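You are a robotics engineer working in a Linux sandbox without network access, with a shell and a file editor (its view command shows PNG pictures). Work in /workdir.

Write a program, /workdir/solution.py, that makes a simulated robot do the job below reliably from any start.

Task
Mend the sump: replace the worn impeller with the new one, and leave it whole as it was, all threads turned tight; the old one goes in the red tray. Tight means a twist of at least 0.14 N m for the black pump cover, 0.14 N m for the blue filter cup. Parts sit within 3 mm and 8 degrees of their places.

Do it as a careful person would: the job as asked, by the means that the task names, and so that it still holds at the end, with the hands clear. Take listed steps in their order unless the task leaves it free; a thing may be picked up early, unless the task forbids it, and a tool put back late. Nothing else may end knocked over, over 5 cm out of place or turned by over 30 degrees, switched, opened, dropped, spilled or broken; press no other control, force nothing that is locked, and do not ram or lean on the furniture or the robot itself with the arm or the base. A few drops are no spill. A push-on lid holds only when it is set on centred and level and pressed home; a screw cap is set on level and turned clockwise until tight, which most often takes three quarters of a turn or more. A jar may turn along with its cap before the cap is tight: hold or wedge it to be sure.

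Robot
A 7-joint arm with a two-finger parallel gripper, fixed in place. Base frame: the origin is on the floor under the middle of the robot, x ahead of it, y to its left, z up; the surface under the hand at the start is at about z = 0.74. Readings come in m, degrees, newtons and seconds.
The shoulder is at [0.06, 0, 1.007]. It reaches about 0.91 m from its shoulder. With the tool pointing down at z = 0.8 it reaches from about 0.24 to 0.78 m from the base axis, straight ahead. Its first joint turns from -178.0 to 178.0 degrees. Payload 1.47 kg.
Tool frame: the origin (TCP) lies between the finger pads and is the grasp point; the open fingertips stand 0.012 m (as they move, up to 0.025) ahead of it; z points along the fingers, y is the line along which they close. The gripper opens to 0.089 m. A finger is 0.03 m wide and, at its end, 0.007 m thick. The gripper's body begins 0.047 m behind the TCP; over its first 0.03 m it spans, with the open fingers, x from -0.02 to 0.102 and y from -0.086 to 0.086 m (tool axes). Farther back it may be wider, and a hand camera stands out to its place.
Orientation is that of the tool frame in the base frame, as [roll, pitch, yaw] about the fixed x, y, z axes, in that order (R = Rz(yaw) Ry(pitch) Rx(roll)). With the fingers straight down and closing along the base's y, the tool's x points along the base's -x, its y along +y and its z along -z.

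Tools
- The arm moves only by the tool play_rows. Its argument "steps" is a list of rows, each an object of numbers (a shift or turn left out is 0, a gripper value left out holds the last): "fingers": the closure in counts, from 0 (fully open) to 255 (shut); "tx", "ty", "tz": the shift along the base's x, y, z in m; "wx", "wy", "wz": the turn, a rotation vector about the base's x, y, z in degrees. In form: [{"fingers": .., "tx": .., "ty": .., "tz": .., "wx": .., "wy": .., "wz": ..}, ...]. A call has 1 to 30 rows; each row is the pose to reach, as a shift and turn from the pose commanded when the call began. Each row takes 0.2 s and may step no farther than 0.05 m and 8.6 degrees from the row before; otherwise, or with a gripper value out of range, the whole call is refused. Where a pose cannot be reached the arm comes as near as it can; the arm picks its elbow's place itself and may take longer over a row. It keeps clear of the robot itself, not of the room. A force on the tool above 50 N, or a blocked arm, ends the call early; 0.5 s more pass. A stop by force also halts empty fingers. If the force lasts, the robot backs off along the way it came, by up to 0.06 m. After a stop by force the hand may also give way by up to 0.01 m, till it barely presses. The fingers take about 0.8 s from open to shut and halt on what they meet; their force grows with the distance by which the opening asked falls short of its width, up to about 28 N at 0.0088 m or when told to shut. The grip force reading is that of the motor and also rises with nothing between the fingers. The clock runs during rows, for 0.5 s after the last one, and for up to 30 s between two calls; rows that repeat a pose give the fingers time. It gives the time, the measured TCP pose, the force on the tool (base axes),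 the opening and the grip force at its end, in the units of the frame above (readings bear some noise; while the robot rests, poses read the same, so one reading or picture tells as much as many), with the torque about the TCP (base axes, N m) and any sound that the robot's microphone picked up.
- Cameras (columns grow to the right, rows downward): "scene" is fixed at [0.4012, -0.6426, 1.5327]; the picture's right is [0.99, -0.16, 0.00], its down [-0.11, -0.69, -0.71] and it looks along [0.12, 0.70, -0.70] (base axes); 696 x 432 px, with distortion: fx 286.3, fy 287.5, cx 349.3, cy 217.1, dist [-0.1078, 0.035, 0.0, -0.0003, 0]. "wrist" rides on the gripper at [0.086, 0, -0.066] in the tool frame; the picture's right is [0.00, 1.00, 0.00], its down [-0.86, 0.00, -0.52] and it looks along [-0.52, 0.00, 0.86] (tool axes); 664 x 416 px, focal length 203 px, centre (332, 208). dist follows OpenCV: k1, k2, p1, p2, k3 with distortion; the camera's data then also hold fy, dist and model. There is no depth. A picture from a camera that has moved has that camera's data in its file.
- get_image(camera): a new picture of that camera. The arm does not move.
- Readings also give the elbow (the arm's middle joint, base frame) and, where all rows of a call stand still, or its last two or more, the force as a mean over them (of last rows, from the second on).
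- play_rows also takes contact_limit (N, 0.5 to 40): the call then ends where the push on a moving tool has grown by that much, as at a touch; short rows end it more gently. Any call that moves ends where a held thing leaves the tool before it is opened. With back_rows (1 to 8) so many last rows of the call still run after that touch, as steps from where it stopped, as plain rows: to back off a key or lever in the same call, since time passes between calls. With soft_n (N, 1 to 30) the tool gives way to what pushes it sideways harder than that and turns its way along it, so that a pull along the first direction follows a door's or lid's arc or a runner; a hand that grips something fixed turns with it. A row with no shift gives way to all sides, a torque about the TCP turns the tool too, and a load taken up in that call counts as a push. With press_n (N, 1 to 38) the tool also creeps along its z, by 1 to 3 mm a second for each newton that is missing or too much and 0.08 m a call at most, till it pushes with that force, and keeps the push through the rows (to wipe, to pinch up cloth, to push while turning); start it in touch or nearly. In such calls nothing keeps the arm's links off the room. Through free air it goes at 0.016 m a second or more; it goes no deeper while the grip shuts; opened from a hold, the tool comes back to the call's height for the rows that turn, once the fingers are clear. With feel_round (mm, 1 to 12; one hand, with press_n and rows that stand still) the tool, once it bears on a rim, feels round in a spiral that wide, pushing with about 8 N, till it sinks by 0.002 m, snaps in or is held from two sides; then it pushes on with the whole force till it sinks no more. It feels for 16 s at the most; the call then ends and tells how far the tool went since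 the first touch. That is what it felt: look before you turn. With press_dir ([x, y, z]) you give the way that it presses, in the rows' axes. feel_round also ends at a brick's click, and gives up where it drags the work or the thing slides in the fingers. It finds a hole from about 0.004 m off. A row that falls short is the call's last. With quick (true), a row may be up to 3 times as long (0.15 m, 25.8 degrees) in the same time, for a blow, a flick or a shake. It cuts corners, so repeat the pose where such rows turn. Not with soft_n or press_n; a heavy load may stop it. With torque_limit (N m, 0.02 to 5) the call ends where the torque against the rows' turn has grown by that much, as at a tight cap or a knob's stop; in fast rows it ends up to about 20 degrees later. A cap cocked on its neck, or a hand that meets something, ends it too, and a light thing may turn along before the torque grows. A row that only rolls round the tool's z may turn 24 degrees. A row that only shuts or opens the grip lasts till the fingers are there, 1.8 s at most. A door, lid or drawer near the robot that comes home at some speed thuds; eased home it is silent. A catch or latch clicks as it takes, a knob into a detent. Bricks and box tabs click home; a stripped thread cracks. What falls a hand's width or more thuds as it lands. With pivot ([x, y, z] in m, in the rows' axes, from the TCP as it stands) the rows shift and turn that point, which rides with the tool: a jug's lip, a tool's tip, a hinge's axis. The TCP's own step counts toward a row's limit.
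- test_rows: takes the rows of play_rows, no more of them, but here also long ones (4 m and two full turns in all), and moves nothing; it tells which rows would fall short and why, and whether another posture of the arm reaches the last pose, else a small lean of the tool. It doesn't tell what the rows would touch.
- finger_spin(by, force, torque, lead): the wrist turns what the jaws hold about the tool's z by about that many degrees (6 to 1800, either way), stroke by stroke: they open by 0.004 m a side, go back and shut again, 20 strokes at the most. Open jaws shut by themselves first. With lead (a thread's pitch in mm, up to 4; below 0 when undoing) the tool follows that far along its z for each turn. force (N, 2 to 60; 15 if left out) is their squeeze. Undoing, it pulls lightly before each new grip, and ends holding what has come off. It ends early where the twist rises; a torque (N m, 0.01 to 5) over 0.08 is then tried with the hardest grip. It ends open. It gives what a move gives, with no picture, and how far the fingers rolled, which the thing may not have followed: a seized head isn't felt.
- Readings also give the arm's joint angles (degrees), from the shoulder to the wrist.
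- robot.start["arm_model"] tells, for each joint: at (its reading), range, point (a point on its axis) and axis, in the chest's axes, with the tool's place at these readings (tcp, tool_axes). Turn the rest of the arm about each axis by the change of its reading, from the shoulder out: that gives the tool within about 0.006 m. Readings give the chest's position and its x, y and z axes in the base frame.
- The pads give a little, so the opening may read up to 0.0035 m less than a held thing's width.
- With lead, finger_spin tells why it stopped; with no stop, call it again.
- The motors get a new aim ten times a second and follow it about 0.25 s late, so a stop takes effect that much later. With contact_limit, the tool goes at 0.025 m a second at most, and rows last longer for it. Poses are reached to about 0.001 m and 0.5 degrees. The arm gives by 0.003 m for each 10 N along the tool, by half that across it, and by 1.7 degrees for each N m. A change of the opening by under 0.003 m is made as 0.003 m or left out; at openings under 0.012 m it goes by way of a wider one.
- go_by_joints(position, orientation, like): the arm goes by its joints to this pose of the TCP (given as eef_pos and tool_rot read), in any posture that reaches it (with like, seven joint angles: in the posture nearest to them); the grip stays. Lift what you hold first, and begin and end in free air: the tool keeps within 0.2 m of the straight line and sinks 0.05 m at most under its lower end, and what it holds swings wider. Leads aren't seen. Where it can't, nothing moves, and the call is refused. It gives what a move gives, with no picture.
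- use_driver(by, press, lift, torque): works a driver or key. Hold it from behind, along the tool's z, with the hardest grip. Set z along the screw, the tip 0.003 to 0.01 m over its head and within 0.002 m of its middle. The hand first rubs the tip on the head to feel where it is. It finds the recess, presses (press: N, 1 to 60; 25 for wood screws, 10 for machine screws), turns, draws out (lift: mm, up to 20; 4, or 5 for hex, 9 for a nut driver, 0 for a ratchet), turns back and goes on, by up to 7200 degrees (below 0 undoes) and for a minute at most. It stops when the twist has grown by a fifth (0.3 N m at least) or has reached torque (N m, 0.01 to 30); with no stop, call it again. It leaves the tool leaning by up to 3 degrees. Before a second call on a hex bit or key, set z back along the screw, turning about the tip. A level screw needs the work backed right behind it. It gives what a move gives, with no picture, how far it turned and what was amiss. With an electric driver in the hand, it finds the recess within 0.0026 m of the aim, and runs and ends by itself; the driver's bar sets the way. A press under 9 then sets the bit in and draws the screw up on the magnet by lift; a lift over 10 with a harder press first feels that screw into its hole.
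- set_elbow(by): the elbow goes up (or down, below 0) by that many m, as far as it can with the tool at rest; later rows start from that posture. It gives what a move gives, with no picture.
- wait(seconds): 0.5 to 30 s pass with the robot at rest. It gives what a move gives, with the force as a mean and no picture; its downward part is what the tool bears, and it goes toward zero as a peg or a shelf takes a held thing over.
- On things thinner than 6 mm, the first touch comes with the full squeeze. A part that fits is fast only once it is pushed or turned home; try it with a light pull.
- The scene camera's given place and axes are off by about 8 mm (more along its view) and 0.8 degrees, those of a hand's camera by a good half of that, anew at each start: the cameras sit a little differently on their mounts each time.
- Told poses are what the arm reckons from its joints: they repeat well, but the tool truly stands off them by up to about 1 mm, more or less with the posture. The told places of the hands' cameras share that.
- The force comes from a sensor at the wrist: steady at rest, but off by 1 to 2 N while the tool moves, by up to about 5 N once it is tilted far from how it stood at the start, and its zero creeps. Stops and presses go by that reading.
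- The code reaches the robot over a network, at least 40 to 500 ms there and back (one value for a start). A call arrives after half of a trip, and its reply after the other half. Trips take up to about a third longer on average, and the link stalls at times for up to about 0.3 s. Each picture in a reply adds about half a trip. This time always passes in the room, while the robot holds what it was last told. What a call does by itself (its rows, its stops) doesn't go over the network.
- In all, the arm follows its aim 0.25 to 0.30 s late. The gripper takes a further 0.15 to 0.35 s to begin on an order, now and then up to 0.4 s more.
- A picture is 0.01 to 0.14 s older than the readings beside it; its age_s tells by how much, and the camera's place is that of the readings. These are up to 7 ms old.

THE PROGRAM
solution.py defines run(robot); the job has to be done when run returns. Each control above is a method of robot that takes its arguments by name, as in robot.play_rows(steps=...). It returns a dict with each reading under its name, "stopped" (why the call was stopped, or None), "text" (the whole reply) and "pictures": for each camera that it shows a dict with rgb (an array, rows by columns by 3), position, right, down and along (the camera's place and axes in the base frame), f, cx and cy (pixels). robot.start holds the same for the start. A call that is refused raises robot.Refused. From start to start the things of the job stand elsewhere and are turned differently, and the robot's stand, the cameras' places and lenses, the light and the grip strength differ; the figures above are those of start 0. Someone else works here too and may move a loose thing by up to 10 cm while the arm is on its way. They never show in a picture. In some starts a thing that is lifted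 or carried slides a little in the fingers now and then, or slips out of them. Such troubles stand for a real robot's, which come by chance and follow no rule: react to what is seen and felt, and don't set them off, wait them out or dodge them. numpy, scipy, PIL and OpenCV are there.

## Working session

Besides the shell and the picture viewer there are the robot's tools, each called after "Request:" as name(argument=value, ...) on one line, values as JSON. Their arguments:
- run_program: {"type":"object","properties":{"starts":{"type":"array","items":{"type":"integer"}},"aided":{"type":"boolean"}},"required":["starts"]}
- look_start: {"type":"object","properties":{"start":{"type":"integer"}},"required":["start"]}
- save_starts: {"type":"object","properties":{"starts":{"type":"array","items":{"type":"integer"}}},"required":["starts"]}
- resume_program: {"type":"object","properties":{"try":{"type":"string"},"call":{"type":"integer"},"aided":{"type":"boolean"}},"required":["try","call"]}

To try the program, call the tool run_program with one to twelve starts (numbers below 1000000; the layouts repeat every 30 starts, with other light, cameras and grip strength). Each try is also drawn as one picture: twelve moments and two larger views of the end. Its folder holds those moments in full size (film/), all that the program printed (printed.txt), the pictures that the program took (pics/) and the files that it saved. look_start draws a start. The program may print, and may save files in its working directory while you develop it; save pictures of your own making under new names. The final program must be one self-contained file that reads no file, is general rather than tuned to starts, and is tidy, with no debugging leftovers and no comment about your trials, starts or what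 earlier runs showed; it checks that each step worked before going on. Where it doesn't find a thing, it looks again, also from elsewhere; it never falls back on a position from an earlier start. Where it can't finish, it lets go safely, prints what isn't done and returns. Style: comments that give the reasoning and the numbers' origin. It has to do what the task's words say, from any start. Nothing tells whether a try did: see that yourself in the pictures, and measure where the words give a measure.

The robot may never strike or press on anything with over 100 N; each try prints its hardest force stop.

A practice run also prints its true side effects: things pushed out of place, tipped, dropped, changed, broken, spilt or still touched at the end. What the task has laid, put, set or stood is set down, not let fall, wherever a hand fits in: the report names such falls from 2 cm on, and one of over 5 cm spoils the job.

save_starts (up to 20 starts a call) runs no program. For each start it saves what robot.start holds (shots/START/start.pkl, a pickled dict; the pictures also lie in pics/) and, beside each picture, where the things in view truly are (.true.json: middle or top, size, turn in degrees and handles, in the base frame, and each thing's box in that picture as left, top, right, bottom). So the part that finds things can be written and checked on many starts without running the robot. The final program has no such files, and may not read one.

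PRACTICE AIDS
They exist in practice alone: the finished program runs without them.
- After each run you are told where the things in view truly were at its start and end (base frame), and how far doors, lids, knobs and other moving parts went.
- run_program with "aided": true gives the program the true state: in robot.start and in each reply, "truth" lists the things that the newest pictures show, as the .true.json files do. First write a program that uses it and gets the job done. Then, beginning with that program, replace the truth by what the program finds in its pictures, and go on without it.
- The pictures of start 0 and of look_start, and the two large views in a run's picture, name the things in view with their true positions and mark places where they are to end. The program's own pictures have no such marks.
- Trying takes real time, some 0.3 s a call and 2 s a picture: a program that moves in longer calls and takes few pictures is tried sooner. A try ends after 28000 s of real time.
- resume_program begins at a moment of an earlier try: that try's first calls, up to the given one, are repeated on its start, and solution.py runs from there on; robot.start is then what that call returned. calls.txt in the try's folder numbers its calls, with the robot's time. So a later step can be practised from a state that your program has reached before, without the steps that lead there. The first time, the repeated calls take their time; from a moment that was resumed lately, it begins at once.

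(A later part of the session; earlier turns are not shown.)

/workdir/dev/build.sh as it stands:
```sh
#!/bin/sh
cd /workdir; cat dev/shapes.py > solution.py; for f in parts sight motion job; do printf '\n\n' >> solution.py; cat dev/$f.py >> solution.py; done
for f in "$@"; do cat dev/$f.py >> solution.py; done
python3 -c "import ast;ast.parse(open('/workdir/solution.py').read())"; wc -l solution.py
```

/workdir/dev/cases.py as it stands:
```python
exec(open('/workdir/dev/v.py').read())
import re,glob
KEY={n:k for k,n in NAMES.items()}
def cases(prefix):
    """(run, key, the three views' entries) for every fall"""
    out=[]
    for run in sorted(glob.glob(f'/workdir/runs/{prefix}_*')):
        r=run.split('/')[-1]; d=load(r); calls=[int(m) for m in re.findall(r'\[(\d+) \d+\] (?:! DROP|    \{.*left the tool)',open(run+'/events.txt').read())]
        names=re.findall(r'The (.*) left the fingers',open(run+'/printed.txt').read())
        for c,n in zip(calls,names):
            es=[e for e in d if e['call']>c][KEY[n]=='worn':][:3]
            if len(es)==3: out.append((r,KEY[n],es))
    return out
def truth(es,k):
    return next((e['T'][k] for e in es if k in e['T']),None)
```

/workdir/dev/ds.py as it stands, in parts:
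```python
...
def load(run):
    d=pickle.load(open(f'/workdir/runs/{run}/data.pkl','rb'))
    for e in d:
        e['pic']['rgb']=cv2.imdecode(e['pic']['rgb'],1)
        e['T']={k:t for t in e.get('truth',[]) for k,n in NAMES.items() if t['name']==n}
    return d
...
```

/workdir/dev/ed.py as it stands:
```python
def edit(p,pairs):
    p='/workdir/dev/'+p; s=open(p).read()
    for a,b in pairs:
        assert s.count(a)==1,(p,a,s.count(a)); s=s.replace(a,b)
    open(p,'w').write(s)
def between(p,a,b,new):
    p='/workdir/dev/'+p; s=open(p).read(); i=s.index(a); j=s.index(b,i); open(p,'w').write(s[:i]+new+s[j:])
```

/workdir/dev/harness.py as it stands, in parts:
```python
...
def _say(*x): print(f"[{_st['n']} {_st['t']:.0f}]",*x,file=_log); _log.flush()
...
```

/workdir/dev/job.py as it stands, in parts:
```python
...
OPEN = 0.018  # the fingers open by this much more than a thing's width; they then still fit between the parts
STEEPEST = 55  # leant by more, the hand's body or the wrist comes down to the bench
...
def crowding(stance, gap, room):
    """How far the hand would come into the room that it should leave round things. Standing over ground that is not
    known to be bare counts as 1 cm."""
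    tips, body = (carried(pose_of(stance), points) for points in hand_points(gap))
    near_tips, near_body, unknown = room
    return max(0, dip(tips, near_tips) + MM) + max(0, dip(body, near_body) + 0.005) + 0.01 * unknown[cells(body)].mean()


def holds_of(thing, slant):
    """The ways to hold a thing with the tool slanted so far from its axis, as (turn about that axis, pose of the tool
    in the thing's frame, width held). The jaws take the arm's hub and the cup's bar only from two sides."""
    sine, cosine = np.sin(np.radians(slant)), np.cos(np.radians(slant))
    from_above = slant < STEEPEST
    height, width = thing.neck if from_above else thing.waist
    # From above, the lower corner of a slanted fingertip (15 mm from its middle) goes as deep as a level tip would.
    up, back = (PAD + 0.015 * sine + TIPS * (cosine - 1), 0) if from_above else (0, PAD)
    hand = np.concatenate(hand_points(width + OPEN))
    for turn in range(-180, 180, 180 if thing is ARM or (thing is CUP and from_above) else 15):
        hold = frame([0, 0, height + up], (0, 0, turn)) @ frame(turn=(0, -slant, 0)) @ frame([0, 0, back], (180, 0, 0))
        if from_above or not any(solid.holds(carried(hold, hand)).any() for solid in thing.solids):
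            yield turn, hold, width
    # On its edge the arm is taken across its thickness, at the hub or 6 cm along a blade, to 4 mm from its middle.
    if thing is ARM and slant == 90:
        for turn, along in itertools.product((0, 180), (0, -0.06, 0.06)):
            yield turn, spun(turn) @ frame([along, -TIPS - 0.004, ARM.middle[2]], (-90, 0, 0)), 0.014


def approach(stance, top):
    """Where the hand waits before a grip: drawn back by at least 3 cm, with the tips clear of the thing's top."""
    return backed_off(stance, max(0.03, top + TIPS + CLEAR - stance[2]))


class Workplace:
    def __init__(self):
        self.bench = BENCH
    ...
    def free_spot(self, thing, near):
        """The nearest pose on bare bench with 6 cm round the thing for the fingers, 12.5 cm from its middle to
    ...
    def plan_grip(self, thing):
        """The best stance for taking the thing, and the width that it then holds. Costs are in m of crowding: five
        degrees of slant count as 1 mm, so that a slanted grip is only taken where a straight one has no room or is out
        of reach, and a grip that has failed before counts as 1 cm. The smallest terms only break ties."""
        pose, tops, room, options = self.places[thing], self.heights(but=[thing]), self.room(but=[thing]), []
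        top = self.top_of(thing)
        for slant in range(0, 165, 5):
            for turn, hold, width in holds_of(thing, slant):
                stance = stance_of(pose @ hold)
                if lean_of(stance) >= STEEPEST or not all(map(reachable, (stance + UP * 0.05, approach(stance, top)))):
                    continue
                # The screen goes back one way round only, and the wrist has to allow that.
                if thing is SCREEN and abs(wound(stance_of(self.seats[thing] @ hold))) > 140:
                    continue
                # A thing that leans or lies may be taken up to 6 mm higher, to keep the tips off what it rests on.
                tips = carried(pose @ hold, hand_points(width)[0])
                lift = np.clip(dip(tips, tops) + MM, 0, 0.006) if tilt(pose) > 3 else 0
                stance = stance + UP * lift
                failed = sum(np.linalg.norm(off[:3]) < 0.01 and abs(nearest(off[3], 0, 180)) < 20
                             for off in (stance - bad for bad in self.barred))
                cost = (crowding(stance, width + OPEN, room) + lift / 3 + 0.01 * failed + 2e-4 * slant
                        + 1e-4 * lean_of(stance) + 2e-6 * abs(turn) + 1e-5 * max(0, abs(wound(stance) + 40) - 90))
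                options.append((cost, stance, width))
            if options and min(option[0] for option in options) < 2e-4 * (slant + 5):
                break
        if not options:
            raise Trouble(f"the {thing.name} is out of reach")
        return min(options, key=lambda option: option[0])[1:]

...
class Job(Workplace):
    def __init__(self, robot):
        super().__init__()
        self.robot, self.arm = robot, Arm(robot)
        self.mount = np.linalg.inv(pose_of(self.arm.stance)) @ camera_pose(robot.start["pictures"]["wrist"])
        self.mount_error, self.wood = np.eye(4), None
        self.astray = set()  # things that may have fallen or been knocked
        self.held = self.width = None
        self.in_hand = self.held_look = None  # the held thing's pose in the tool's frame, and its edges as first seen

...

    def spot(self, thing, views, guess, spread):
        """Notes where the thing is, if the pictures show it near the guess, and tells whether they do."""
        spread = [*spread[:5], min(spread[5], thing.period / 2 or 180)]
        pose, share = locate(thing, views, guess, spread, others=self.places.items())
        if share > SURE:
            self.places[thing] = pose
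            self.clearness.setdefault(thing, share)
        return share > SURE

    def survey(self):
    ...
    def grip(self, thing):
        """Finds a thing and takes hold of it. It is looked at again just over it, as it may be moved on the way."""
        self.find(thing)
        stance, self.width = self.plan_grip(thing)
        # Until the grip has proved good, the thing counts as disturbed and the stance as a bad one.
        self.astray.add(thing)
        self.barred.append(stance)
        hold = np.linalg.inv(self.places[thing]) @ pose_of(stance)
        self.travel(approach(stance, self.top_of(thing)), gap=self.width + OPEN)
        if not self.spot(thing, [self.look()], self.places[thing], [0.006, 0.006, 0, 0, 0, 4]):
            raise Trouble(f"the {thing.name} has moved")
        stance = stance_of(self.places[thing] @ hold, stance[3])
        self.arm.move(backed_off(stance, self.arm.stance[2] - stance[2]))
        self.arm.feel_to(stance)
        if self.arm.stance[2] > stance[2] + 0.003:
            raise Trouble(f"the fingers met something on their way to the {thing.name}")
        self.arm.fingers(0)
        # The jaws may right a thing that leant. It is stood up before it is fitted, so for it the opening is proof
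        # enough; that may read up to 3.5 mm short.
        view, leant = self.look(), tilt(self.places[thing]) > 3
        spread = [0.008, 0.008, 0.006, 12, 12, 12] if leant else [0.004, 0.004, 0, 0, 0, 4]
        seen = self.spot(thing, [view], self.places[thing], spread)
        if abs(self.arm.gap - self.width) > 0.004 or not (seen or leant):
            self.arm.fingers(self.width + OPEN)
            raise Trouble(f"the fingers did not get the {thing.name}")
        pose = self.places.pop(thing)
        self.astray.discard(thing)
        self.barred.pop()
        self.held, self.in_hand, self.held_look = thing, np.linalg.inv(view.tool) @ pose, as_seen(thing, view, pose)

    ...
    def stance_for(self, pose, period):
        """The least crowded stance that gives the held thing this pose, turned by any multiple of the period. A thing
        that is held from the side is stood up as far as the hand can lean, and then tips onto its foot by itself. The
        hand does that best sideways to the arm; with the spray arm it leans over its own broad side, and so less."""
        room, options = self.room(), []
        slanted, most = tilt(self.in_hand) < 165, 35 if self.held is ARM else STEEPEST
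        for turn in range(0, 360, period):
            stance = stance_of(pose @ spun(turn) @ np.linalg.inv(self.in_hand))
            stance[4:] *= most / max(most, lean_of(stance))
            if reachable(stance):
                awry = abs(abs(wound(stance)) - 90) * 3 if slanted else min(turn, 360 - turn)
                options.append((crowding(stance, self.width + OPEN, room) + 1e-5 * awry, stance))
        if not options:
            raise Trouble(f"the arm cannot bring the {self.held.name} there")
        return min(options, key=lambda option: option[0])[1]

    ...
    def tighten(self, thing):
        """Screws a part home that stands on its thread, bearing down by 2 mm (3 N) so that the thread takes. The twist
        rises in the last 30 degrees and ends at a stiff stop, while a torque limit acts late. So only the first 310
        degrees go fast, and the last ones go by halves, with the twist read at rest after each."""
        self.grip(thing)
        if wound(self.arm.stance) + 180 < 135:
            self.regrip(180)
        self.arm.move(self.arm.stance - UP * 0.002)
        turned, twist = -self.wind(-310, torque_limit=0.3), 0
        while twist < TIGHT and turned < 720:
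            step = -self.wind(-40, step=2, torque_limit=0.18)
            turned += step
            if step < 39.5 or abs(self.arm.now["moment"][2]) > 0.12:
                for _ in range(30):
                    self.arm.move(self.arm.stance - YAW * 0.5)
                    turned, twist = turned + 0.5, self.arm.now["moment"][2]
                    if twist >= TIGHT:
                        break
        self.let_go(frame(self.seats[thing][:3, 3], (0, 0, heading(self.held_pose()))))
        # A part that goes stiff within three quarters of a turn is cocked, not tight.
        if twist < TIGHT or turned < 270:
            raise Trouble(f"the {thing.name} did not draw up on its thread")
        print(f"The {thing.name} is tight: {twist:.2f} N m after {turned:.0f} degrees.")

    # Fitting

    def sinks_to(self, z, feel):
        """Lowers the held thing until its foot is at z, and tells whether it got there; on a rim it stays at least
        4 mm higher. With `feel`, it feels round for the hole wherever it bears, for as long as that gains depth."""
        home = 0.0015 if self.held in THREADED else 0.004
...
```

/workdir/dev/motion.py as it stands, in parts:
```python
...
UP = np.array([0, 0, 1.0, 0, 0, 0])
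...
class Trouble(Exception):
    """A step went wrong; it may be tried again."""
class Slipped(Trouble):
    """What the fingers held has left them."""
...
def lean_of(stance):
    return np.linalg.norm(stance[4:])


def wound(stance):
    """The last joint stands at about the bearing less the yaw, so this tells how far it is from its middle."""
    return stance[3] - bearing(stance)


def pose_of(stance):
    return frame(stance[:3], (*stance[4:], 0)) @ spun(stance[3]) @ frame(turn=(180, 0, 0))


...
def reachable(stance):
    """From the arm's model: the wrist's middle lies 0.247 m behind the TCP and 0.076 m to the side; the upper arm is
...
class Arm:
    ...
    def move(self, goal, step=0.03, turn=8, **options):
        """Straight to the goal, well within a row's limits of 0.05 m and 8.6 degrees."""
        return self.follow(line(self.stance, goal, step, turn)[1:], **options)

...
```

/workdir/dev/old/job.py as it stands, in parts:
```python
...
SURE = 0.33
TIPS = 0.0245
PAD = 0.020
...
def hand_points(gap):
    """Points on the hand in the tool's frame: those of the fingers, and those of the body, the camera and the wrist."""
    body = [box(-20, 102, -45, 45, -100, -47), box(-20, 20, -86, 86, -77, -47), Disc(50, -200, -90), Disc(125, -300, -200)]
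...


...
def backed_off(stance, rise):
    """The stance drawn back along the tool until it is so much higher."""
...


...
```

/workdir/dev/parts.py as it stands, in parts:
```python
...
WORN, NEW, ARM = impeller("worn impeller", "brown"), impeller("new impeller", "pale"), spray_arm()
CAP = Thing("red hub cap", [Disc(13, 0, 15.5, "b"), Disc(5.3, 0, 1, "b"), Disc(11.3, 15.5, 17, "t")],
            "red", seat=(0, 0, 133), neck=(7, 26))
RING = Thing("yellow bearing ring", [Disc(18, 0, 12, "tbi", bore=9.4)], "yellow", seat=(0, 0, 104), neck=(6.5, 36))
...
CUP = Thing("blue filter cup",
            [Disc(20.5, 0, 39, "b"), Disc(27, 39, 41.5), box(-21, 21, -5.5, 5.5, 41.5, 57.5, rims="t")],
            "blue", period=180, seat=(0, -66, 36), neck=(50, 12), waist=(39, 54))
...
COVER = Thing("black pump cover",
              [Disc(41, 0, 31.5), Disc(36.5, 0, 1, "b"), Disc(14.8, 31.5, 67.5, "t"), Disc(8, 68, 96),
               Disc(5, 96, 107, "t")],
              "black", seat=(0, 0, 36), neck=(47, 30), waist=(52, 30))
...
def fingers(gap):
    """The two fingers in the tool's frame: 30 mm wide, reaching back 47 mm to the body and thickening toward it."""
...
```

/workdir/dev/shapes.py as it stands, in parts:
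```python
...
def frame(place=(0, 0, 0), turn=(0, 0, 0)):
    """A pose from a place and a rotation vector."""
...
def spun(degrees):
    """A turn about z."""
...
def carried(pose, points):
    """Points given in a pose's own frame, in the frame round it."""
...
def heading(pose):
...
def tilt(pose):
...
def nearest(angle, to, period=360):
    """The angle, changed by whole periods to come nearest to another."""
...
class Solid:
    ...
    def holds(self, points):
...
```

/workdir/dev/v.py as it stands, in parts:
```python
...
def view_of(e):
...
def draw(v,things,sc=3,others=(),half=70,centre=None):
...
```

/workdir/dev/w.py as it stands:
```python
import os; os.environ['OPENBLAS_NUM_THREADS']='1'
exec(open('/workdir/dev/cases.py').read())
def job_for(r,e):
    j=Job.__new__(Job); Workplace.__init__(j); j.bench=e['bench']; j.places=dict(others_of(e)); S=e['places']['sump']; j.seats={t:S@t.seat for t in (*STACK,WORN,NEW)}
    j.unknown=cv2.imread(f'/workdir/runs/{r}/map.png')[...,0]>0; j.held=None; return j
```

```bash
cd /workdir; grep -A32 "{.*left the tool" runs/030_start31/events.txt | cut -c1-190
```

```text
[393 878]     {} row 10: the held thing left the tool; the commanded pose is  [] [0.5654, -0.3358, 0.8747] [0.0, -0.8, -0.3]
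[393 878] ! put_on stopped in row 10: the held thing left the tool; the commanded pose is now the measured one
[394 880] > put_on grey spray arm
[401 892]   loc arm 3 sp 0.13 q 0.07 [0.5667, -0.3361, 0.748] yaw -89.5 tilt 0.0 d [0.7, -0.8, 0.0] err [184.7, -34.1, 0.0] y -122.0 t 0 2.9s
[401 892]   loc arm 3 sp 0.003 q 0.10 [0.6498, -0.3611, 0.864] yaw -89.7 tilt 0.0 d [-0.0, -0.6, 0.0] err [267.8, -59.1, 116.0] y -122.0 t 0 0.6s
[401 892]   loc arm 3 sp 0.13 q 0.37 [0.4572, -0.2702, 0.8198] yaw -85.9 tilt 51.9 d [-108.8, 65.1, 71.8] err [75.2, 31.8, 71.8] y -122.0 t 0 5.0s
[401 892]   loc arm 3 sp 0.05 q 0.14 [0.6501, -0.3605, 0.8487] yaw -89.7 tilt 2.1 d [0.2, -0.0, -0.3] err [268.1, -58.5, 100.7] y -122.0 t 0 2.0s
[401 892]   loc arm 3 sp 0.13 q 0.29 [0.4423, -0.2541, 0.7863] yaw -92.6 tilt 120.5 d [-123.7, 81.2, 38.3] err [60.3, 47.9, 38.3] y -122.0 t 0 4.6s
[401 892]   loc arm 3 sp 0.012 q 0.11 [0.6496, -0.3613, 0.8643] yaw -89.5 tilt 0.6 d [-0.2, -0.2, 0.2] err [267.6, -59.3, 116.3] y -122.0 t 0 1.9s
[414 941]   loc arm 3 sp 0.13 q 0.60 [0.3819, -0.3025, 0.748] yaw -121.9 tilt 0.0 d [-10.1, -18.5, 0.0] err [-0.1, -0.5, 0.0] y -122.0 t 0 2.8s
[414 941]   loc arm 3 sp 0.012 q 0.60 [0.3818, -0.3025, 0.7477] yaw -121.9 tilt 0.6 d [-0.1, 0.0, -0.3] err [-0.2, -0.5, -0.3] y -122.0 t 0 2.6s
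[414 941] > plan_grip grey spray arm
[414 941] < plan_grip [   0.3819   -0.3025    0.766  -121.9378    0.        0.        0.047 ] 
[417 954]   loc arm 1 sp 0.006 q 0.61 [0.3825, -0.3023, 0.748] yaw -121.7 tilt 0.0 d [0.6, 0.2, 0.0] err [0.5, -0.3, 0.0] y -122.0 t 0 0.6s
[421 961]   loc arm 1 sp 0.004 q 0.58 [0.3831, -0.3027, 0.748] yaw -121.7 tilt 0.0 d [0.6, -0.4, 0.0] err [0.1, -0.7, 0.0] y -122.0 t 0 0.9s
[424 969]   loc arm 1 sp 0.01 q 0.80 [0.6499, -0.3605, 0.9058] yaw -89.7 tilt 0.5 d [0.0, 0.0, -0.0] err [-0.1, -0.5, -0.2] y -90.0 t 0 0.3s
[425 971] > sinks_to
[427 978] < sinks_to 1.0 left -0.0030
[428 979] > check_seat grey spray arm
[433 988]   loc arm 2 sp 0.004 q 0.54 [0.6501, -0.3607, 0.8643] yaw -89.8 tilt 0.5 d [0.2, -0.2, 0.3] err [0.1, -0.7, 0.3] y -90.0 t 0 0.6s
[433 988] > press_cap
[433 988] > put_on red hub cap
[435 993]   loc cap 1 sp 0.015 q 0.52 [0.5005, -0.1898, 0.7485] yaw -89.5 tilt 0.0 d [0.0, 0.2, 0.0] err [0.5, 0.2, 0.5] y -90.0 t 0 0.3s
[435 993] > plan_grip red hub cap
[435 993] < plan_grip [  0.5005  -0.1898   0.767  -89.5383   0.       0.       0.026 ] 
[437 996]   loc cap 1 sp 0.006 q 0.73 [0.5006, -0.1897, 0.7485] yaw -89.5 tilt 0.0 d [0.1, 0.1, 0.0] err [0.6, 0.3, 0.5] y -90.0 t 0 0.2s
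[441 1003]   loc cap 1 sp 0.004 q 0.58 [0.5008, -0.1902, 0.7485] yaw -89.5 tilt 0.0 d [0.3, -0.5, 0.0] err [0.8, -0.2, -0.5] y -90.0 t 0 0.3s
[444 1010]   loc cap 1 sp 0.01 q 0.66 [0.6501, -0.3606, 0.9061] yaw -89.6 tilt 0.3 d [0.0, 0.4, -0.5] err [0.1, 0.4, 0.1] y -90.0 t 0 0.2s
[445 1012] > sinks_to
[446 1016]     {'contact_limit': 3.5} row 15: touch; the commanded pose now lies on the row's line [] [0.6493, -0.3596, 0.9017] [0.5, -0.5, 0.8]
[446 1016] < sinks_to 1.0 left 0.0014
[447 1018] > check_seat red hub cap
[452 1026]   loc cap 2 sp 0.004 q 0.65 [0.6497, -0.361, 0.8837] yaw -89.6 tilt 0.1 d [-0.2, -0.6, 2.2] err [-0.3, -1.0, 0.7] y -90.0 t 0 0.5s
```

```bash
cd /workdir; cat dev/ed.py; grep -h "impeller 1 sp 0.004 q 0.[0-3]" runs/028*/events.txt runs/030*/events.txt | cut -c1-170; grep -l "impeller 1 sp 0.004 q 0.0" runs/028*/events.txt runs/030*/events.txt
```

```text
def edit(p,pairs):
    p='/workdir/dev/'+p; s=open(p).read()
    for a,b in pairs:
        assert s.count(a)==1,(p,a,s.count(a)); s=s.replace(a,b)
    open(p,'w').write(s)
def between(p,a,b,new):
    p='/workdir/dev/'+p; s=open(p).read(); i=s.index(a); j=s.index(b,i); open(p,'w').write(s[:i]+new+s[j:])
[184 424]   loc impeller 1 sp 0.004 q 0.02 [0.4953, -0.2684, 0.752] yaw 6.4 tilt 0.0 d [0.1, -0.4, 0.0] err [-0.7, -0.4, -1.0] y -174.0 t 0 0.4s
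[164 349]   loc impeller 1 sp 0.004 q 0.39 [0.6495, -0.2599, 0.7906] yaw -89.6 tilt 0.0 d [-0.3, -0.1, 0.0] err [-0.5, 0.1, -0.4] y -90.0 t 1 1.0s
[212 433]   loc impeller 1 sp 0.004 q 0.32 [0.4582, -0.2247, 0.7531] yaw 2.7 tilt 0.0 d [0.1, -0.4, 0.0] err [1.2, -0.7, 0.1] y -117.0 t 0 0.7s
[226 462]   loc impeller 1 sp 0.004 q 0.32 [0.4574, -0.2256, 0.7531] yaw 2.2 tilt 0.0 d [-0.5, -1.0, -0.0] err [0.4, -0.6, 0.1] y -117.0 t 0 0.3s
[189 422]   loc impeller 1 sp 0.004 q 0.33 [0.6806, -0.5397, 0.7528] yaw 16.8 tilt 0.0 d [0.3, 0.2, -0.0] err [-0.4, 0.3, -0.2] y 77.0 t 0 1.0s
runs/028_start27/events.txt
```

```bash
cd /workdir; grep -B6 -A12 "impeller 1 sp 0.004 q 0.02" runs/028_start27/events.txt | cut -c1-170; cat > dev/t9.py <<'EOF'
exec(open("/workdir/dev/w.py").read())
ims=[]
for r,c in (('028_start27',184),('030_start33',212),('030_start33',240),('030_start37',189)):
    e=[x for x in load(r) if x['call']==c][0]; v=view_of(e); p=e['places']['new impeller']
    ims.append(draw(v,[(NEW,p)],sc=3,half=70))
cv2.imwrite('/tmp/m.png',np.hstack(ims)[...,::-1])
EOF
python3 dev/t9.py
```

```text
[175 404]   loc impeller 1 sp 0.015 q 0.54 [0.7606, 0.0404, 0.756] yaw 1.7 tilt 0.0 d [0.0, -0.3, 0.0] err [0.6, -0.6, 0.0] y 3.0 t 0 0.4s
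[175 404] > put_on new impeller
[178 411]   loc impeller 1 sp 0.015 q 0.67 [0.4954, -0.2685, 0.752] yaw 6.7 tilt 0.0 d [0.5, -0.4, -0.0] err [-0.6, -0.5, -0.0] y -174.0 t 0 0.5s
[178 411] > plan_grip new impeller
[178 411] < plan_grip [ 0.4954 -0.2685  0.7785  6.7447 -0.     -0.      0.018 ] 
[180 417]   loc impeller 1 sp 0.006 q 0.62 [0.4953, -0.268, 0.752] yaw 6.4 tilt 0.0 d [-0.1, 0.5, 0.0] err [-0.7, 0.0, -0.0] y -174.0 t 0 0.9s
[184 424]   loc impeller 1 sp 0.004 q 0.02 [0.4953, -0.2684, 0.752] yaw 6.4 tilt 0.0 d [0.1, -0.4, 0.0] err [-0.7, -0.4, -1.0] y -174.0 t 0 0.4s
[185 426] ! put_on the fingers did not get the new impeller
[185 426] > put_on new impeller
[192 441]   loc impeller 3 sp 0.13 q 0.65 [0.4955, -0.268, 0.752] yaw 6.4 tilt 0.0 d [0.2, -0.0, 0.0] err [-0.5, -0.0, 0.0] y -174.0 t 0 2.7s
[192 441] > plan_grip new impeller
[192 441] < plan_grip [  0.4955  -0.268    0.7785 -23.553    0.       0.       0.018 ] 
[194 448]   loc impeller 1 sp 0.006 q 0.62 [0.4952, -0.2679, 0.752] yaw 6.3 tilt 0.0 d [-0.2, 0.1, 0.0] err [-0.8, 0.1, 0.0] y -174.0 t 0 0.7s
[198 455]   loc impeller 1 sp 0.004 q 0.47 [0.4951, -0.2678, 0.752] yaw 5.8 tilt 0.0 d [-0.1, 0.1, -0.0] err [-0.9, 0.2, -1.0] y -174.0 t 0 0.4s
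[201 462]   loc impeller 1 sp 0.01 q 0.63 [0.6502, -0.2596, 0.8129] yaw -90.3 tilt 0.5 d [0.1, 0.3, -0.4] err [0.2, 0.4, -1.1] y 91.0 t 0 0.1s
[202 464] > sinks_to
[203 468]     {'contact_limit': 3.5} row 14: touch; the commanded pose now lies on the row's line [] [0.65, -0.2596, 0.8168] [0.0, 0.7, 0.0]
[203 468] < sinks_to 1.0 left -0.0005
[204 469] > check_seat new impeller
```

View /tmp/m.png

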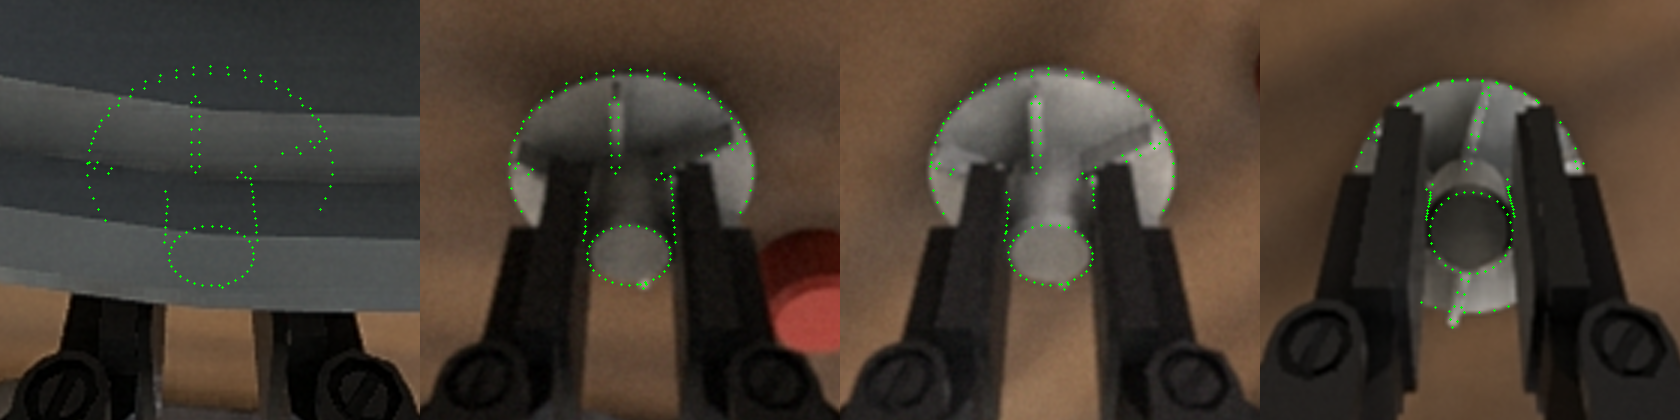

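```bash
cd /workdir; cat > /tmp/e.py <<'EOF'
exec(open('/workdir/dev/ed.py').read())
between('job.py','def holds_of(thing, slant):','def approach(', '''def holds_of(thing, slant):
    """The ways to hold a thing with the tool slanted so far from its axis, as (turn about that axis, pose of the tool
    in the thing's frame, width held). The jaws take the arm's hub and the cup's bar only from two sides."""
    sine, cosine = np.sin(np.radians(slant)), np.cos(np.radians(slant))
    from_above = slant < STEEPEST
    height, width = thing.neck if from_above else thing.waist
    # From above, the lower corner of a slanted fingertip (15 mm from its middle) goes as deep as a level tip would.
    up, back = (PAD + 0.015 * sine + TIPS * (cosine - 1), 0) if from_above else (0, PAD)
    hand = np.concatenate(hand_points(width + OPEN))
    turns = range(-180, 180, 180 if thing is ARM or (thing is CUP and from_above) else 15)
    for turn, roll in itertools.product(turns, (0,) if from_above else (0, 180)):
        hold = frame([0, 0, height + up], (0, 0, turn)) @ frame(turn=(0, -slant, 0)) @ frame([0, 0, back], (180, 0, 0))
        if from_above or not any(solid.holds(carried(hold @ spun(roll), hand)).any() for solid in thing.solids):
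            yield turn, hold @ spun(roll), width
    # On its edge the arm is taken across its thickness, at the hub or 6 cm along a blade, to 4 mm from its middle.
    if thing is ARM and slant == 90:
        for turn, along, roll in itertools.product((0, 180), (0, -0.06, 0.06), (0, 180)):
            yield turn, spun(turn) @ frame([along, -TIPS - 0.004, ARM.middle[2]], (-90, 0, 0)) @ spun(roll), 0.014


def backward(hold):
    """Whether the camera is toward the thing's foot, so that it would meet the bench if the thing were stood up."""
    return hold[2, 0] < -0.3


''')
edit('job.py',[
('''        degrees of slant count as 1 mm, so that a slanted grip is only taken where a straight one has no room or is out
        of reach, and a grip that has failed before counts as 1 cm. The smallest terms only break ties."""''',
'''        degrees of slant count as 1 mm, so that a slanted grip is only taken where a straight one has no room or is out
        of reach; a backward grip counts as 4 mm, and one that has failed as 1 cm. The smallest terms break ties."""'''),
('''                cost = (crowding(stance, width + OPEN, room) + lift / 3 + 0.01 * failed + 2e-4 * slant
                        + 1e-4 * lean_of(stance) + 2e-6 * abs(turn) + 1e-5 * max(0, abs(wound(stance) + 40) - 90))''',
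'''                cost = (crowding(stance, width + OPEN, room) + lift / 3 + 0.004 * backward(hold) + 0.01 * failed
                        + 2e-4 * slant + 1e-4 * lean_of(stance)
                        + 2e-6 * abs(turn) + 1e-5 * max(0, abs(wound(stance) + 40) - 90))'''),
('''        hand does that best sideways to the arm; with the spray arm it leans over its own broad side, and so less."""
        room, options = self.room(), []
        slanted, most = tilt(self.in_hand) < 165, 35 if self.held is ARM else STEEPEST
''','''        hand does that best sideways to the arm; with the spray arm it leans over its own broad side, and so less. From
        a backward grip the thing is only laid down again, turned so that the next grip can be a forward one."""
        room, options, slanted = self.room(), [], tilt(self.in_hand) < 165
        most = 0 if backward(np.linalg.inv(self.in_hand)) else 35 if self.held is ARM else STEEPEST
'''),
('''    def spot(self, thing, views, guess, spread):''','''    def spot(self, thing, views, guess, spread, sure=SURE):'''),
('''        if share > SURE:
            self.places[thing] = pose
            self.clearness.setdefault(thing, share)
        return share > SURE
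''','''        if share > sure:
            self.places[thing] = pose
            self.clearness.setdefault(thing, share)
        return share > sure
'''),
('''        # The jaws may right a thing that leant. It is stood up before it is fitted, so for it the opening is proof
        # enough; that may read up to 3.5 mm short.
''','''        # In the hand's shadow a thing shows less well. One that leant may be righted by the jaws; it is stood up before
        # it is fitted, so for it the opening is proof enough. That may read up to 3.5 mm short.
'''),
('''        seen = self.spot(thing, [view], self.places[thing], spread)''','''        seen = self.spot(thing, [view], self.places[thing], spread, 0.7 * SURE)'''),
('''        print(f"The {thing.name} is tight: {twist:.2f} N m after {turned:.0f} degrees.")
''','''        print(f"The {thing.name} is tight: {twist:.2f} N m after {turned:.0f} degrees.")
        # A thread that takes late leaves the cup's bar outside the task's 8 degrees. That is worth one more try.
        askew = nearest(heading(self.places[thing]) - heading(self.seats[thing]), 0, 180)
        if thing is CUP and abs(askew) > 7 and not self.cup_redone:
            self.cup_redone = True
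            raise Trouble(f"the {thing.name} stands {abs(askew):.0f} degrees askew")
'''),
('''        self.held = self.width = None
''','''        self.cup_redone = False
        self.held = self.width = None
'''),
])
EOF
python3 /tmp/e.py; cat > dev/t8.py <<'EOF'
exec(open("/workdir/dev/w.py").read())
import time
r='030_start41'; d=load(r); e=d[-1]; j=job_for(r,e)
t0=time.time(); s,w=j.plan_grip(CUP); print(s,wound(s),w,time.time()-t0)
pose=j.places.pop(CUP); j.held=CUP; j.width=w; j.in_hand=np.linalg.inv(pose_of(s))@pose
spot=j.free_spot(CUP,pose[:3,3]); s2=j.stance_for(spot,15); print(s2,wound(s2),tilt(pose_of(s2)@j.in_hand))
p=pose_of(s2)@j.in_hand; p[2,3]-=carried(p,CUP.flesh)[:,2].min()-j.bench; j.places[CUP]=p
s,w=j.plan_grip(CUP); print(s,wound(s),backward(np.linalg.inv(p)@pose_of(s)))
EOF
python3 dev/t8.py; awk 'length>120' dev/job.py
```

```text
[  0.427  -0.355   0.783 -26.712  -4.488 -24.971] 17.3545272572382 0.054 0.18805623054504395
[ 0.472 -0.428  0.79  44.776 -0.     0.   ] 90.9236551285297 55.00000000005678
[  0.454  -0.446   0.796 -15.224  38.738 -39.043] 33.368949927569375 False
```

```bash
cd /workdir; cat > /tmp/e.py <<'EOF'
exec(open('/workdir/dev/ed.py').read())
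edit('job.py',[
('''    for turn, roll in itertools.product(turns, (0,) if from_above else (0, 180)):''',
'''    # A thing may lie so that the wrist cannot turn to it; square to its axis it can then be taken backward.
    for turn, roll in itertools.product(turns, (0, 180) if slant == 90 else (0,)):'''),
('''a backward grip counts as 4 mm''','''a backward grip counts as 2 mm'''),
('''0.004 * backward(hold)''','''0.002 * backward(hold)'''),
])
EOF
python3 /tmp/e.py; python3 dev/t8.py
cat > dev/topple.py <<'EOF'


# ---------------- forced topples (dev): let go while leaning, low over the bench ----------------
_D=dict(rng=None,done=set())
_set_down=Job.set_down
def _sd(self,z):
    if _D['rng'] is None: _D['rng']=np.random.default_rng(int(self.robot.start['pictures']['wrist']['rgb'].sum()))
    r=_D['rng']; t=self.held
    if t in (CUP,COVER,CAP,RING) and t not in _D['done'] and tilt(self.in_hand)>170:
        _D['done'].add(t)
        if t in (CUP,COVER) or r.random()<.5:
            for _ in range(50):
                a=r.uniform(0,2*np.pi); s=self.arm.stance.copy(); s[4:]=np.array([np.cos(a),np.sin(a)])*(54 if t is not CUP else 48); s[2]+=.02
                if reachable(s+UP*.05) and crowding(s,self.width,self.room())<.002: break
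            else: return _set_down(self,z)
            self.arm.move(self.arm.stance+UP*.07); self.arm.move(s+UP*.05); self.arm.move(s)
            self.arm.fingers(self.width+.03); _say('! DROP',t.name,'lean',s[4:].round()); self.arm.move(backed_off(s,.04)); raise Slipped('forced')
    return _set_down(self,z)
Job.set_down=_sd
_steps=Job.steps
Job.steps=lambda self:_steps(self)[:7]
EOF
sh dev/build.sh harness topple
```

```text
[  0.436  -0.365   0.783 -25.946  24.359   0.086] 18.24422967654273 0.054 0.15517902374267578
[ 0.474 -0.426  0.779 44.776 -0.     0.   ] 90.5748773793276 89.99999999997397
[   0.466   -0.434    0.782 -135.224   24.652  -24.845] -88.31921132734668 False
1559 solution.py
```

Request:
run_program(starts=[42,43,44,45,46,47,48,49], aided=true)

```text
start 42: the program ran to its end; ended at 363 s after 180 calls; force stops 0; side effects: none; picture: runs/031_start42/film.png
truly, at the start (base frame, m): new impeller middle [0.571, -0.378, 0.752], turned 53.0 degrees; steel screen middle [0.65, -0.16, 0.821], turned -90.0 degrees; grey spray arm middle [0.65, -0.16, 0.864], turned -90.0 degrees; black pump cover middle [0.65, -0.16, 0.83], turned -90.0 degrees; blue filter cup middle [0.584, -0.16, 0.805], turned -90.0 degrees; red hub cap middle [0.65, -0.16, 0.882], turned -90.0 degrees; sump tray top [0.76, 0.14, 0.744], turned -90.0 degrees
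truly, at the end (base frame, m): new impeller middle [0.571, -0.378, 0.752], turned 53.0 degrees; steel screen middle [0.561, 0.239, 0.749], turned -90.0 degrees; yellow bearing ring middle [0.591, 0.06, 0.746], turned -76.0 degrees; grey spray arm middle [0.43, -0.221, 0.748], turned -90.0 degrees; black pump cover middle [0.321, -0.341, 0.794], turned -90.0 degrees; blue filter cup middle [0.321, -0.192, 0.769], turned -90.0 degrees; red hub cap middle [0.47, 0.089, 0.748], turned -168.0 degrees; sump tray top [0.76, 0.14, 0.744], turned -90.0 degrees
The red hub cap left the fingers.
The sump is mended and whole; the worn impeller lies in the red tray.

start 43: the program ran to its end; ended at 430 s after 181 calls; force stops 0; side effects: none; picture: runs/031_start43/film.png
truly, at the start (base frame, m): new impeller middle [0.482, -0.33, 0.752], turned -144.0 degrees; steel screen middle [0.65, -0.26, 0.821], turned -90.0 degrees; yellow bearing ring middle [0.65, -0.26, 0.85], turned -90.0 degrees; grey spray arm middle [0.65, -0.26, 0.864], turned -90.0 degrees; black pump cover middle [0.65, -0.26, 0.83], turned -90.0 degrees; blue filter cup middle [0.584, -0.26, 0.805], turned -90.0 degrees; red hub cap middle [0.65, -0.26, 0.882], turned -90.0 degrees; sump tray top [0.76, 0.04, 0.744], turned -90.0 degrees
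truly, at the end (base frame, m): new impeller middle [0.482, -0.33, 0.752], turned -144.0 degrees; steel screen middle [0.45, 0.081, 0.749], turned -90.0 degrees; yellow bearing ring middle [0.579, -0.038, 0.746], turned -169.0 degrees; grey spray arm middle [0.38, -0.23, 0.748], turned -90.0 degrees; black pump cover middle [0.321, -0.479, 0.794], turned -90.0 degrees; blue filter cup middle [0.45, -0.448, 0.769], turned -89.0 degrees; red hub cap middle [0.481, -0.11, 0.748], turned -90.0 degrees; worn impeller middle [0.65, -0.26, 0.79], turned -90.0 degrees; sump tray top [0.76, 0.04, 0.744], turned -90.0 degrees
The yellow bearing ring left the fingers.
Trouble: the yellow bearing ring has moved.
The sump is mended and whole; the worn impeller lies in the red tray.

start 44: the program ran to its end; ended at 459 s after 199 calls; force stops 0; side effects: none; picture: runs/031_start44/film.png
truly, at the start (base frame, m): new impeller middle [0.443, -0.148, 0.752], turned -46.0 degrees; steel screen middle [0.65, -0.21, 0.821], turned -90.0 degrees; yellow bearing ring middle [0.65, -0.21, 0.85], turned -90.0 degrees; grey spray arm middle [0.65, -0.21, 0.864], turned -90.0 degrees; black pump cover middle [0.65, -0.21, 0.83], turned -90.0 degrees; blue filter cup middle [0.584, -0.21, 0.805], turned -90.0 degrees; red hub cap middle [0.65, -0.21, 0.882], turned -90.0 degrees; sump tray top [0.76, 0.09, 0.744], turned -90.0 degrees
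truly, at the end (base frame, m): new impeller middle [0.443, -0.148, 0.752], turned -46.0 degrees; steel screen middle [0.55, 0.199, 0.749], turned -90.0 degrees; yellow bearing ring middle [0.609, 0.01, 0.746], turned -75.0 degrees; grey spray arm middle [0.47, -0.4, 0.748], turned -90.0 degrees; black pump cover middle [0.41, 0.06, 0.794], turned 179.0 degrees; blue filter cup middle [0.369, -0.239, 0.769], turned -91.0 degrees; red hub cap middle [0.524, 0.027, 0.748], turned -47.0 degrees; worn impeller middle [0.65, -0.21, 0.79], turned -90.0 degrees; sump tray top [0.76, 0.09, 0.744], turned -90.0 degrees; red tray middle [0.76, 0.09, 0.752], turned -90.0 degrees
The red hub cap left the fingers.
The black pump cover left the fingers.
The sump is mended and whole; the worn impeller lies in the red tray.

start 45: the program ran to its end; ended at 600 s after 240 calls; force stops 0; side effects: none; picture: runs/031_start45/film.png
truly, at the start (base frame, m): new impeller middle [0.4, -0.283, 0.752], turned -55.0 degrees; steel screen middle [0.65, -0.26, 0.821], turned -90.0 degrees; yellow bearing ring middle [0.65, -0.26, 0.85], turned -90.0 degrees; grey spray arm middle [0.65, -0.26, 0.864], turned -90.0 degrees; black pump cover middle [0.65, -0.26, 0.83], turned -90.0 degrees; blue filter cup middle [0.584, -0.26, 0.805], turned -90.0 degrees; red hub cap middle [0.65, -0.26, 0.882], turned -90.0 degrees; sump tray top [0.76, 0.04, 0.744], turned -90.0 degrees
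truly, at the end (base frame, m): new impeller middle [0.408, -0.291, 0.752], turned -58.0 degrees; steel screen middle [0.339, -0.531, 0.749], turned -90.0 degrees; yellow bearing ring middle [0.46, -0.131, 0.746], turned -77.0 degrees; grey spray arm middle [0.581, 0.049, 0.748], turned -90.0 degrees; black pump cover middle [0.34, -0.161, 0.794], turned -67.0 degrees; blue filter cup middle [0.46, -0.392, 0.769], turned -89.0 degrees; red hub cap middle [0.409, -0.02, 0.748], turned -104.0 degrees; worn impeller middle [0.65, -0.26, 0.79], turned -90.0 degrees; sump tray top [0.76, 0.04, 0.744], turned -90.0 degrees
The red hub cap left the fingers.
Trouble: the red hub cap has moved.
The yellow bearing ring left the fingers.
The black pump cover left the fingers.
The sump is mended and whole; the worn impeller lies in the red tray.

start 46: the program ran to its end; ended at 544 s after 266 calls; force stops 0; side effects: none; picture: runs/031_start46/film.png
truly, at the start (base frame, m): new impeller middle [0.446, -0.429, 0.752], turned 65.0 degrees; steel screen middle [0.65, -0.36, 0.821], turned -90.0 degrees; yellow bearing ring middle [0.65, -0.36, 0.85], turned -90.0 degrees; grey spray arm middle [0.65, -0.36, 0.864], turned -90.0 degrees; black pump cover middle [0.65, -0.36, 0.83], turned -90.0 degrees; blue filter cup middle [0.584, -0.36, 0.805], turned -90.0 degrees; red hub cap middle [0.65, -0.36, 0.882], turned -90.0 degrees; sump tray top [0.76, -0.06, 0.744], turned -90.0 degrees
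truly, at the end (base frame, m): new impeller middle [0.446, -0.429, 0.752], turned 65.0 degrees; steel screen middle [0.54, 0.03, 0.749], turned -90.0 degrees; yellow bearing ring middle [0.609, -0.139, 0.746], turned -90.0 degrees; grey spray arm middle [0.34, -0.361, 0.748], turned -90.0 degrees; black pump cover middle [0.369, -0.08, 0.794], turned -36.0 degrees; blue filter cup middle [0.491, -0.132, 0.769], turned 42.0 degrees; red hub cap middle [0.429, -0.31, 0.748], turned -90.0 degrees; worn impeller middle [0.65, -0.36, 0.79], turned -90.0 degrees; sump tray top [0.76, -0.06, 0.744], turned -90.0 degrees
The blue filter cup left the fingers.
The blue filter cup left the fingers.
The black pump cover left the fingers.
Trouble: the way was not free (out of reach).
The sump is mended and whole; the worn impeller lies in the red tray.

start 47: the program ran to its end; ended at 375 s after 133 calls; force stops 0; side effects: none; picture: runs/031_start47/film.png
truly, at the start (base frame, m): new impeller middle [0.385, -0.436, 0.752], turned 76.0 degrees; steel screen middle [0.65, -0.36, 0.821], turned -90.0 degrees; yellow bearing ring middle [0.65, -0.36, 0.85], turned -90.0 degrees; grey spray arm middle [0.65, -0.36, 0.864], turned -90.0 degrees; black pump cover middle [0.65, -0.36, 0.83], turned -90.0 degrees; blue filter cup middle [0.584, -0.36, 0.805], turned -90.0 degrees; red hub cap middle [0.65, -0.36, 0.882], turned -90.0 degrees; sump tray top [0.76, -0.06, 0.744], turned -90.0 degrees
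truly, at the end (base frame, m): new impeller middle [0.385, -0.436, 0.752], turned 76.0 degrees; steel screen middle [0.65, -0.36, 0.821], turned -90.0 degrees; yellow bearing ring middle [0.65, -0.36, 0.85], turned -90.0 degrees; grey spray arm middle [0.588, -0.065, 0.748], turned 61.0 degrees; black pump cover middle [0.65, -0.36, 0.83], turned -90.0 degrees; blue filter cup middle [0.584, -0.36, 0.805], turned -90.0 degrees; red hub cap middle [0.48, -0.209, 0.748], turned -90.0 degrees; sump tray top [0.76, -0.06, 0.744], turned -90.0 degrees; red tray middle [0.76, -0.06, 0.752], turned -90.0 degrees
The grey spray arm left the fingers.
The grey spray arm left the fingers.
Trouble: nothing bears the grey spray arm.
Trouble: nothing bears the grey spray arm.
Trouble: nothing bears the grey spray arm.
Trouble: nothing bears the grey spray arm.
Giving up: nothing bears the grey spray arm. Not done: taking off the grey spray arm; taking off the yellow bearing ring; taking off the blue filter cup; taking off the steel screen; taking off the black pump cover.

start 48: the program ran to its end; ended at 521 s after 252 calls; force stops 0; side effects: none; picture: runs/031_start48/film.png
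truly, at the start (base frame, m): new impeller middle [0.625, -0.333, 0.752], turned 143.0 degrees; steel screen middle [0.65, -0.16, 0.821], turned -90.0 degrees; yellow bearing ring middle [0.65, -0.16, 0.85], turned -90.0 degrees; grey spray arm middle [0.65, -0.16, 0.864], turned -90.0 degrees; black pump cover middle [0.65, -0.16, 0.83], turned -90.0 degrees; blue filter cup middle [0.584, -0.16, 0.805], turned -90.0 degrees; red hub cap middle [0.65, -0.16, 0.882], turned -90.0 degrees; sump tray top [0.76, 0.14, 0.744], turned -90.0 degrees
truly, at the end (base frame, m): new impeller middle [0.625, -0.333, 0.752], turned 143.0 degrees; steel screen middle [0.54, 0.22, 0.749], turned -90.0 degrees; yellow bearing ring middle [0.63, 0.069, 0.746], turned -134.0 degrees; grey spray arm middle [0.43, -0.221, 0.748], turned -91.0 degrees; black pump cover middle [0.37, 0.099, 0.794], turned -109.0 degrees; blue filter cup middle [0.319, -0.191, 0.769], turned -90.0 degrees; red hub cap middle [0.48, 0.061, 0.748], turned 71.0 degrees; worn impeller middle [0.65, -0.16, 0.79], turned -90.0 degrees; sump tray top [0.76, 0.14, 0.744], turned -90.0 degrees
The red hub cap left the fingers.
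The yellow bearing ring left the fingers.
Trouble: the yellow bearing ring has moved.
The black pump cover left the fingers.
The sump is mended and whole; the worn impeller lies in the red tray.

start 49: the program ran to its end; ended at 310 s after 149 calls; force stops 0; side effects: none; picture: runs/031_start49/film.png
truly, at the start (base frame, m): new impeller middle [0.613, -0.39, 0.752], turned -44.0 degrees; steel screen middle [0.65, -0.21, 0.821], turned -90.0 degrees; yellow bearing ring middle [0.65, -0.21, 0.85], turned -90.0 degrees; grey spray arm middle [0.65, -0.21, 0.864], turned -90.0 degrees; black pump cover middle [0.65, -0.21, 0.83], turned -90.0 degrees; blue filter cup middle [0.584, -0.21, 0.805], turned -90.0 degrees; red hub cap middle [0.65, -0.21, 0.882], turned -90.0 degrees; sump tray top [0.76, 0.09, 0.744], turned -90.0 degrees
truly, at the end (base frame, m): new impeller middle [0.613, -0.39, 0.752], turned -44.0 degrees; steel screen middle [0.47, 0.119, 0.749], turned -91.0 degrees; yellow bearing ring middle [0.609, 0.01, 0.746], turned -75.0 degrees; grey spray arm middle [0.429, -0.27, 0.748], turned -90.0 degrees; black pump cover middle [0.31, -0.351, 0.794], turned -90.0 degrees; blue filter cup middle [0.33, -0.202, 0.769], turned -89.0 degrees; red hub cap middle [0.49, -0.051, 0.748], turned -90.0 degrees; worn impeller middle [0.65, -0.21, 0.79], turned -90.0 degrees; sump tray top [0.76, 0.09, 0.744], turned -90.0 degrees
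The sump is mended and whole; the worn impeller lies in the red tray.
```

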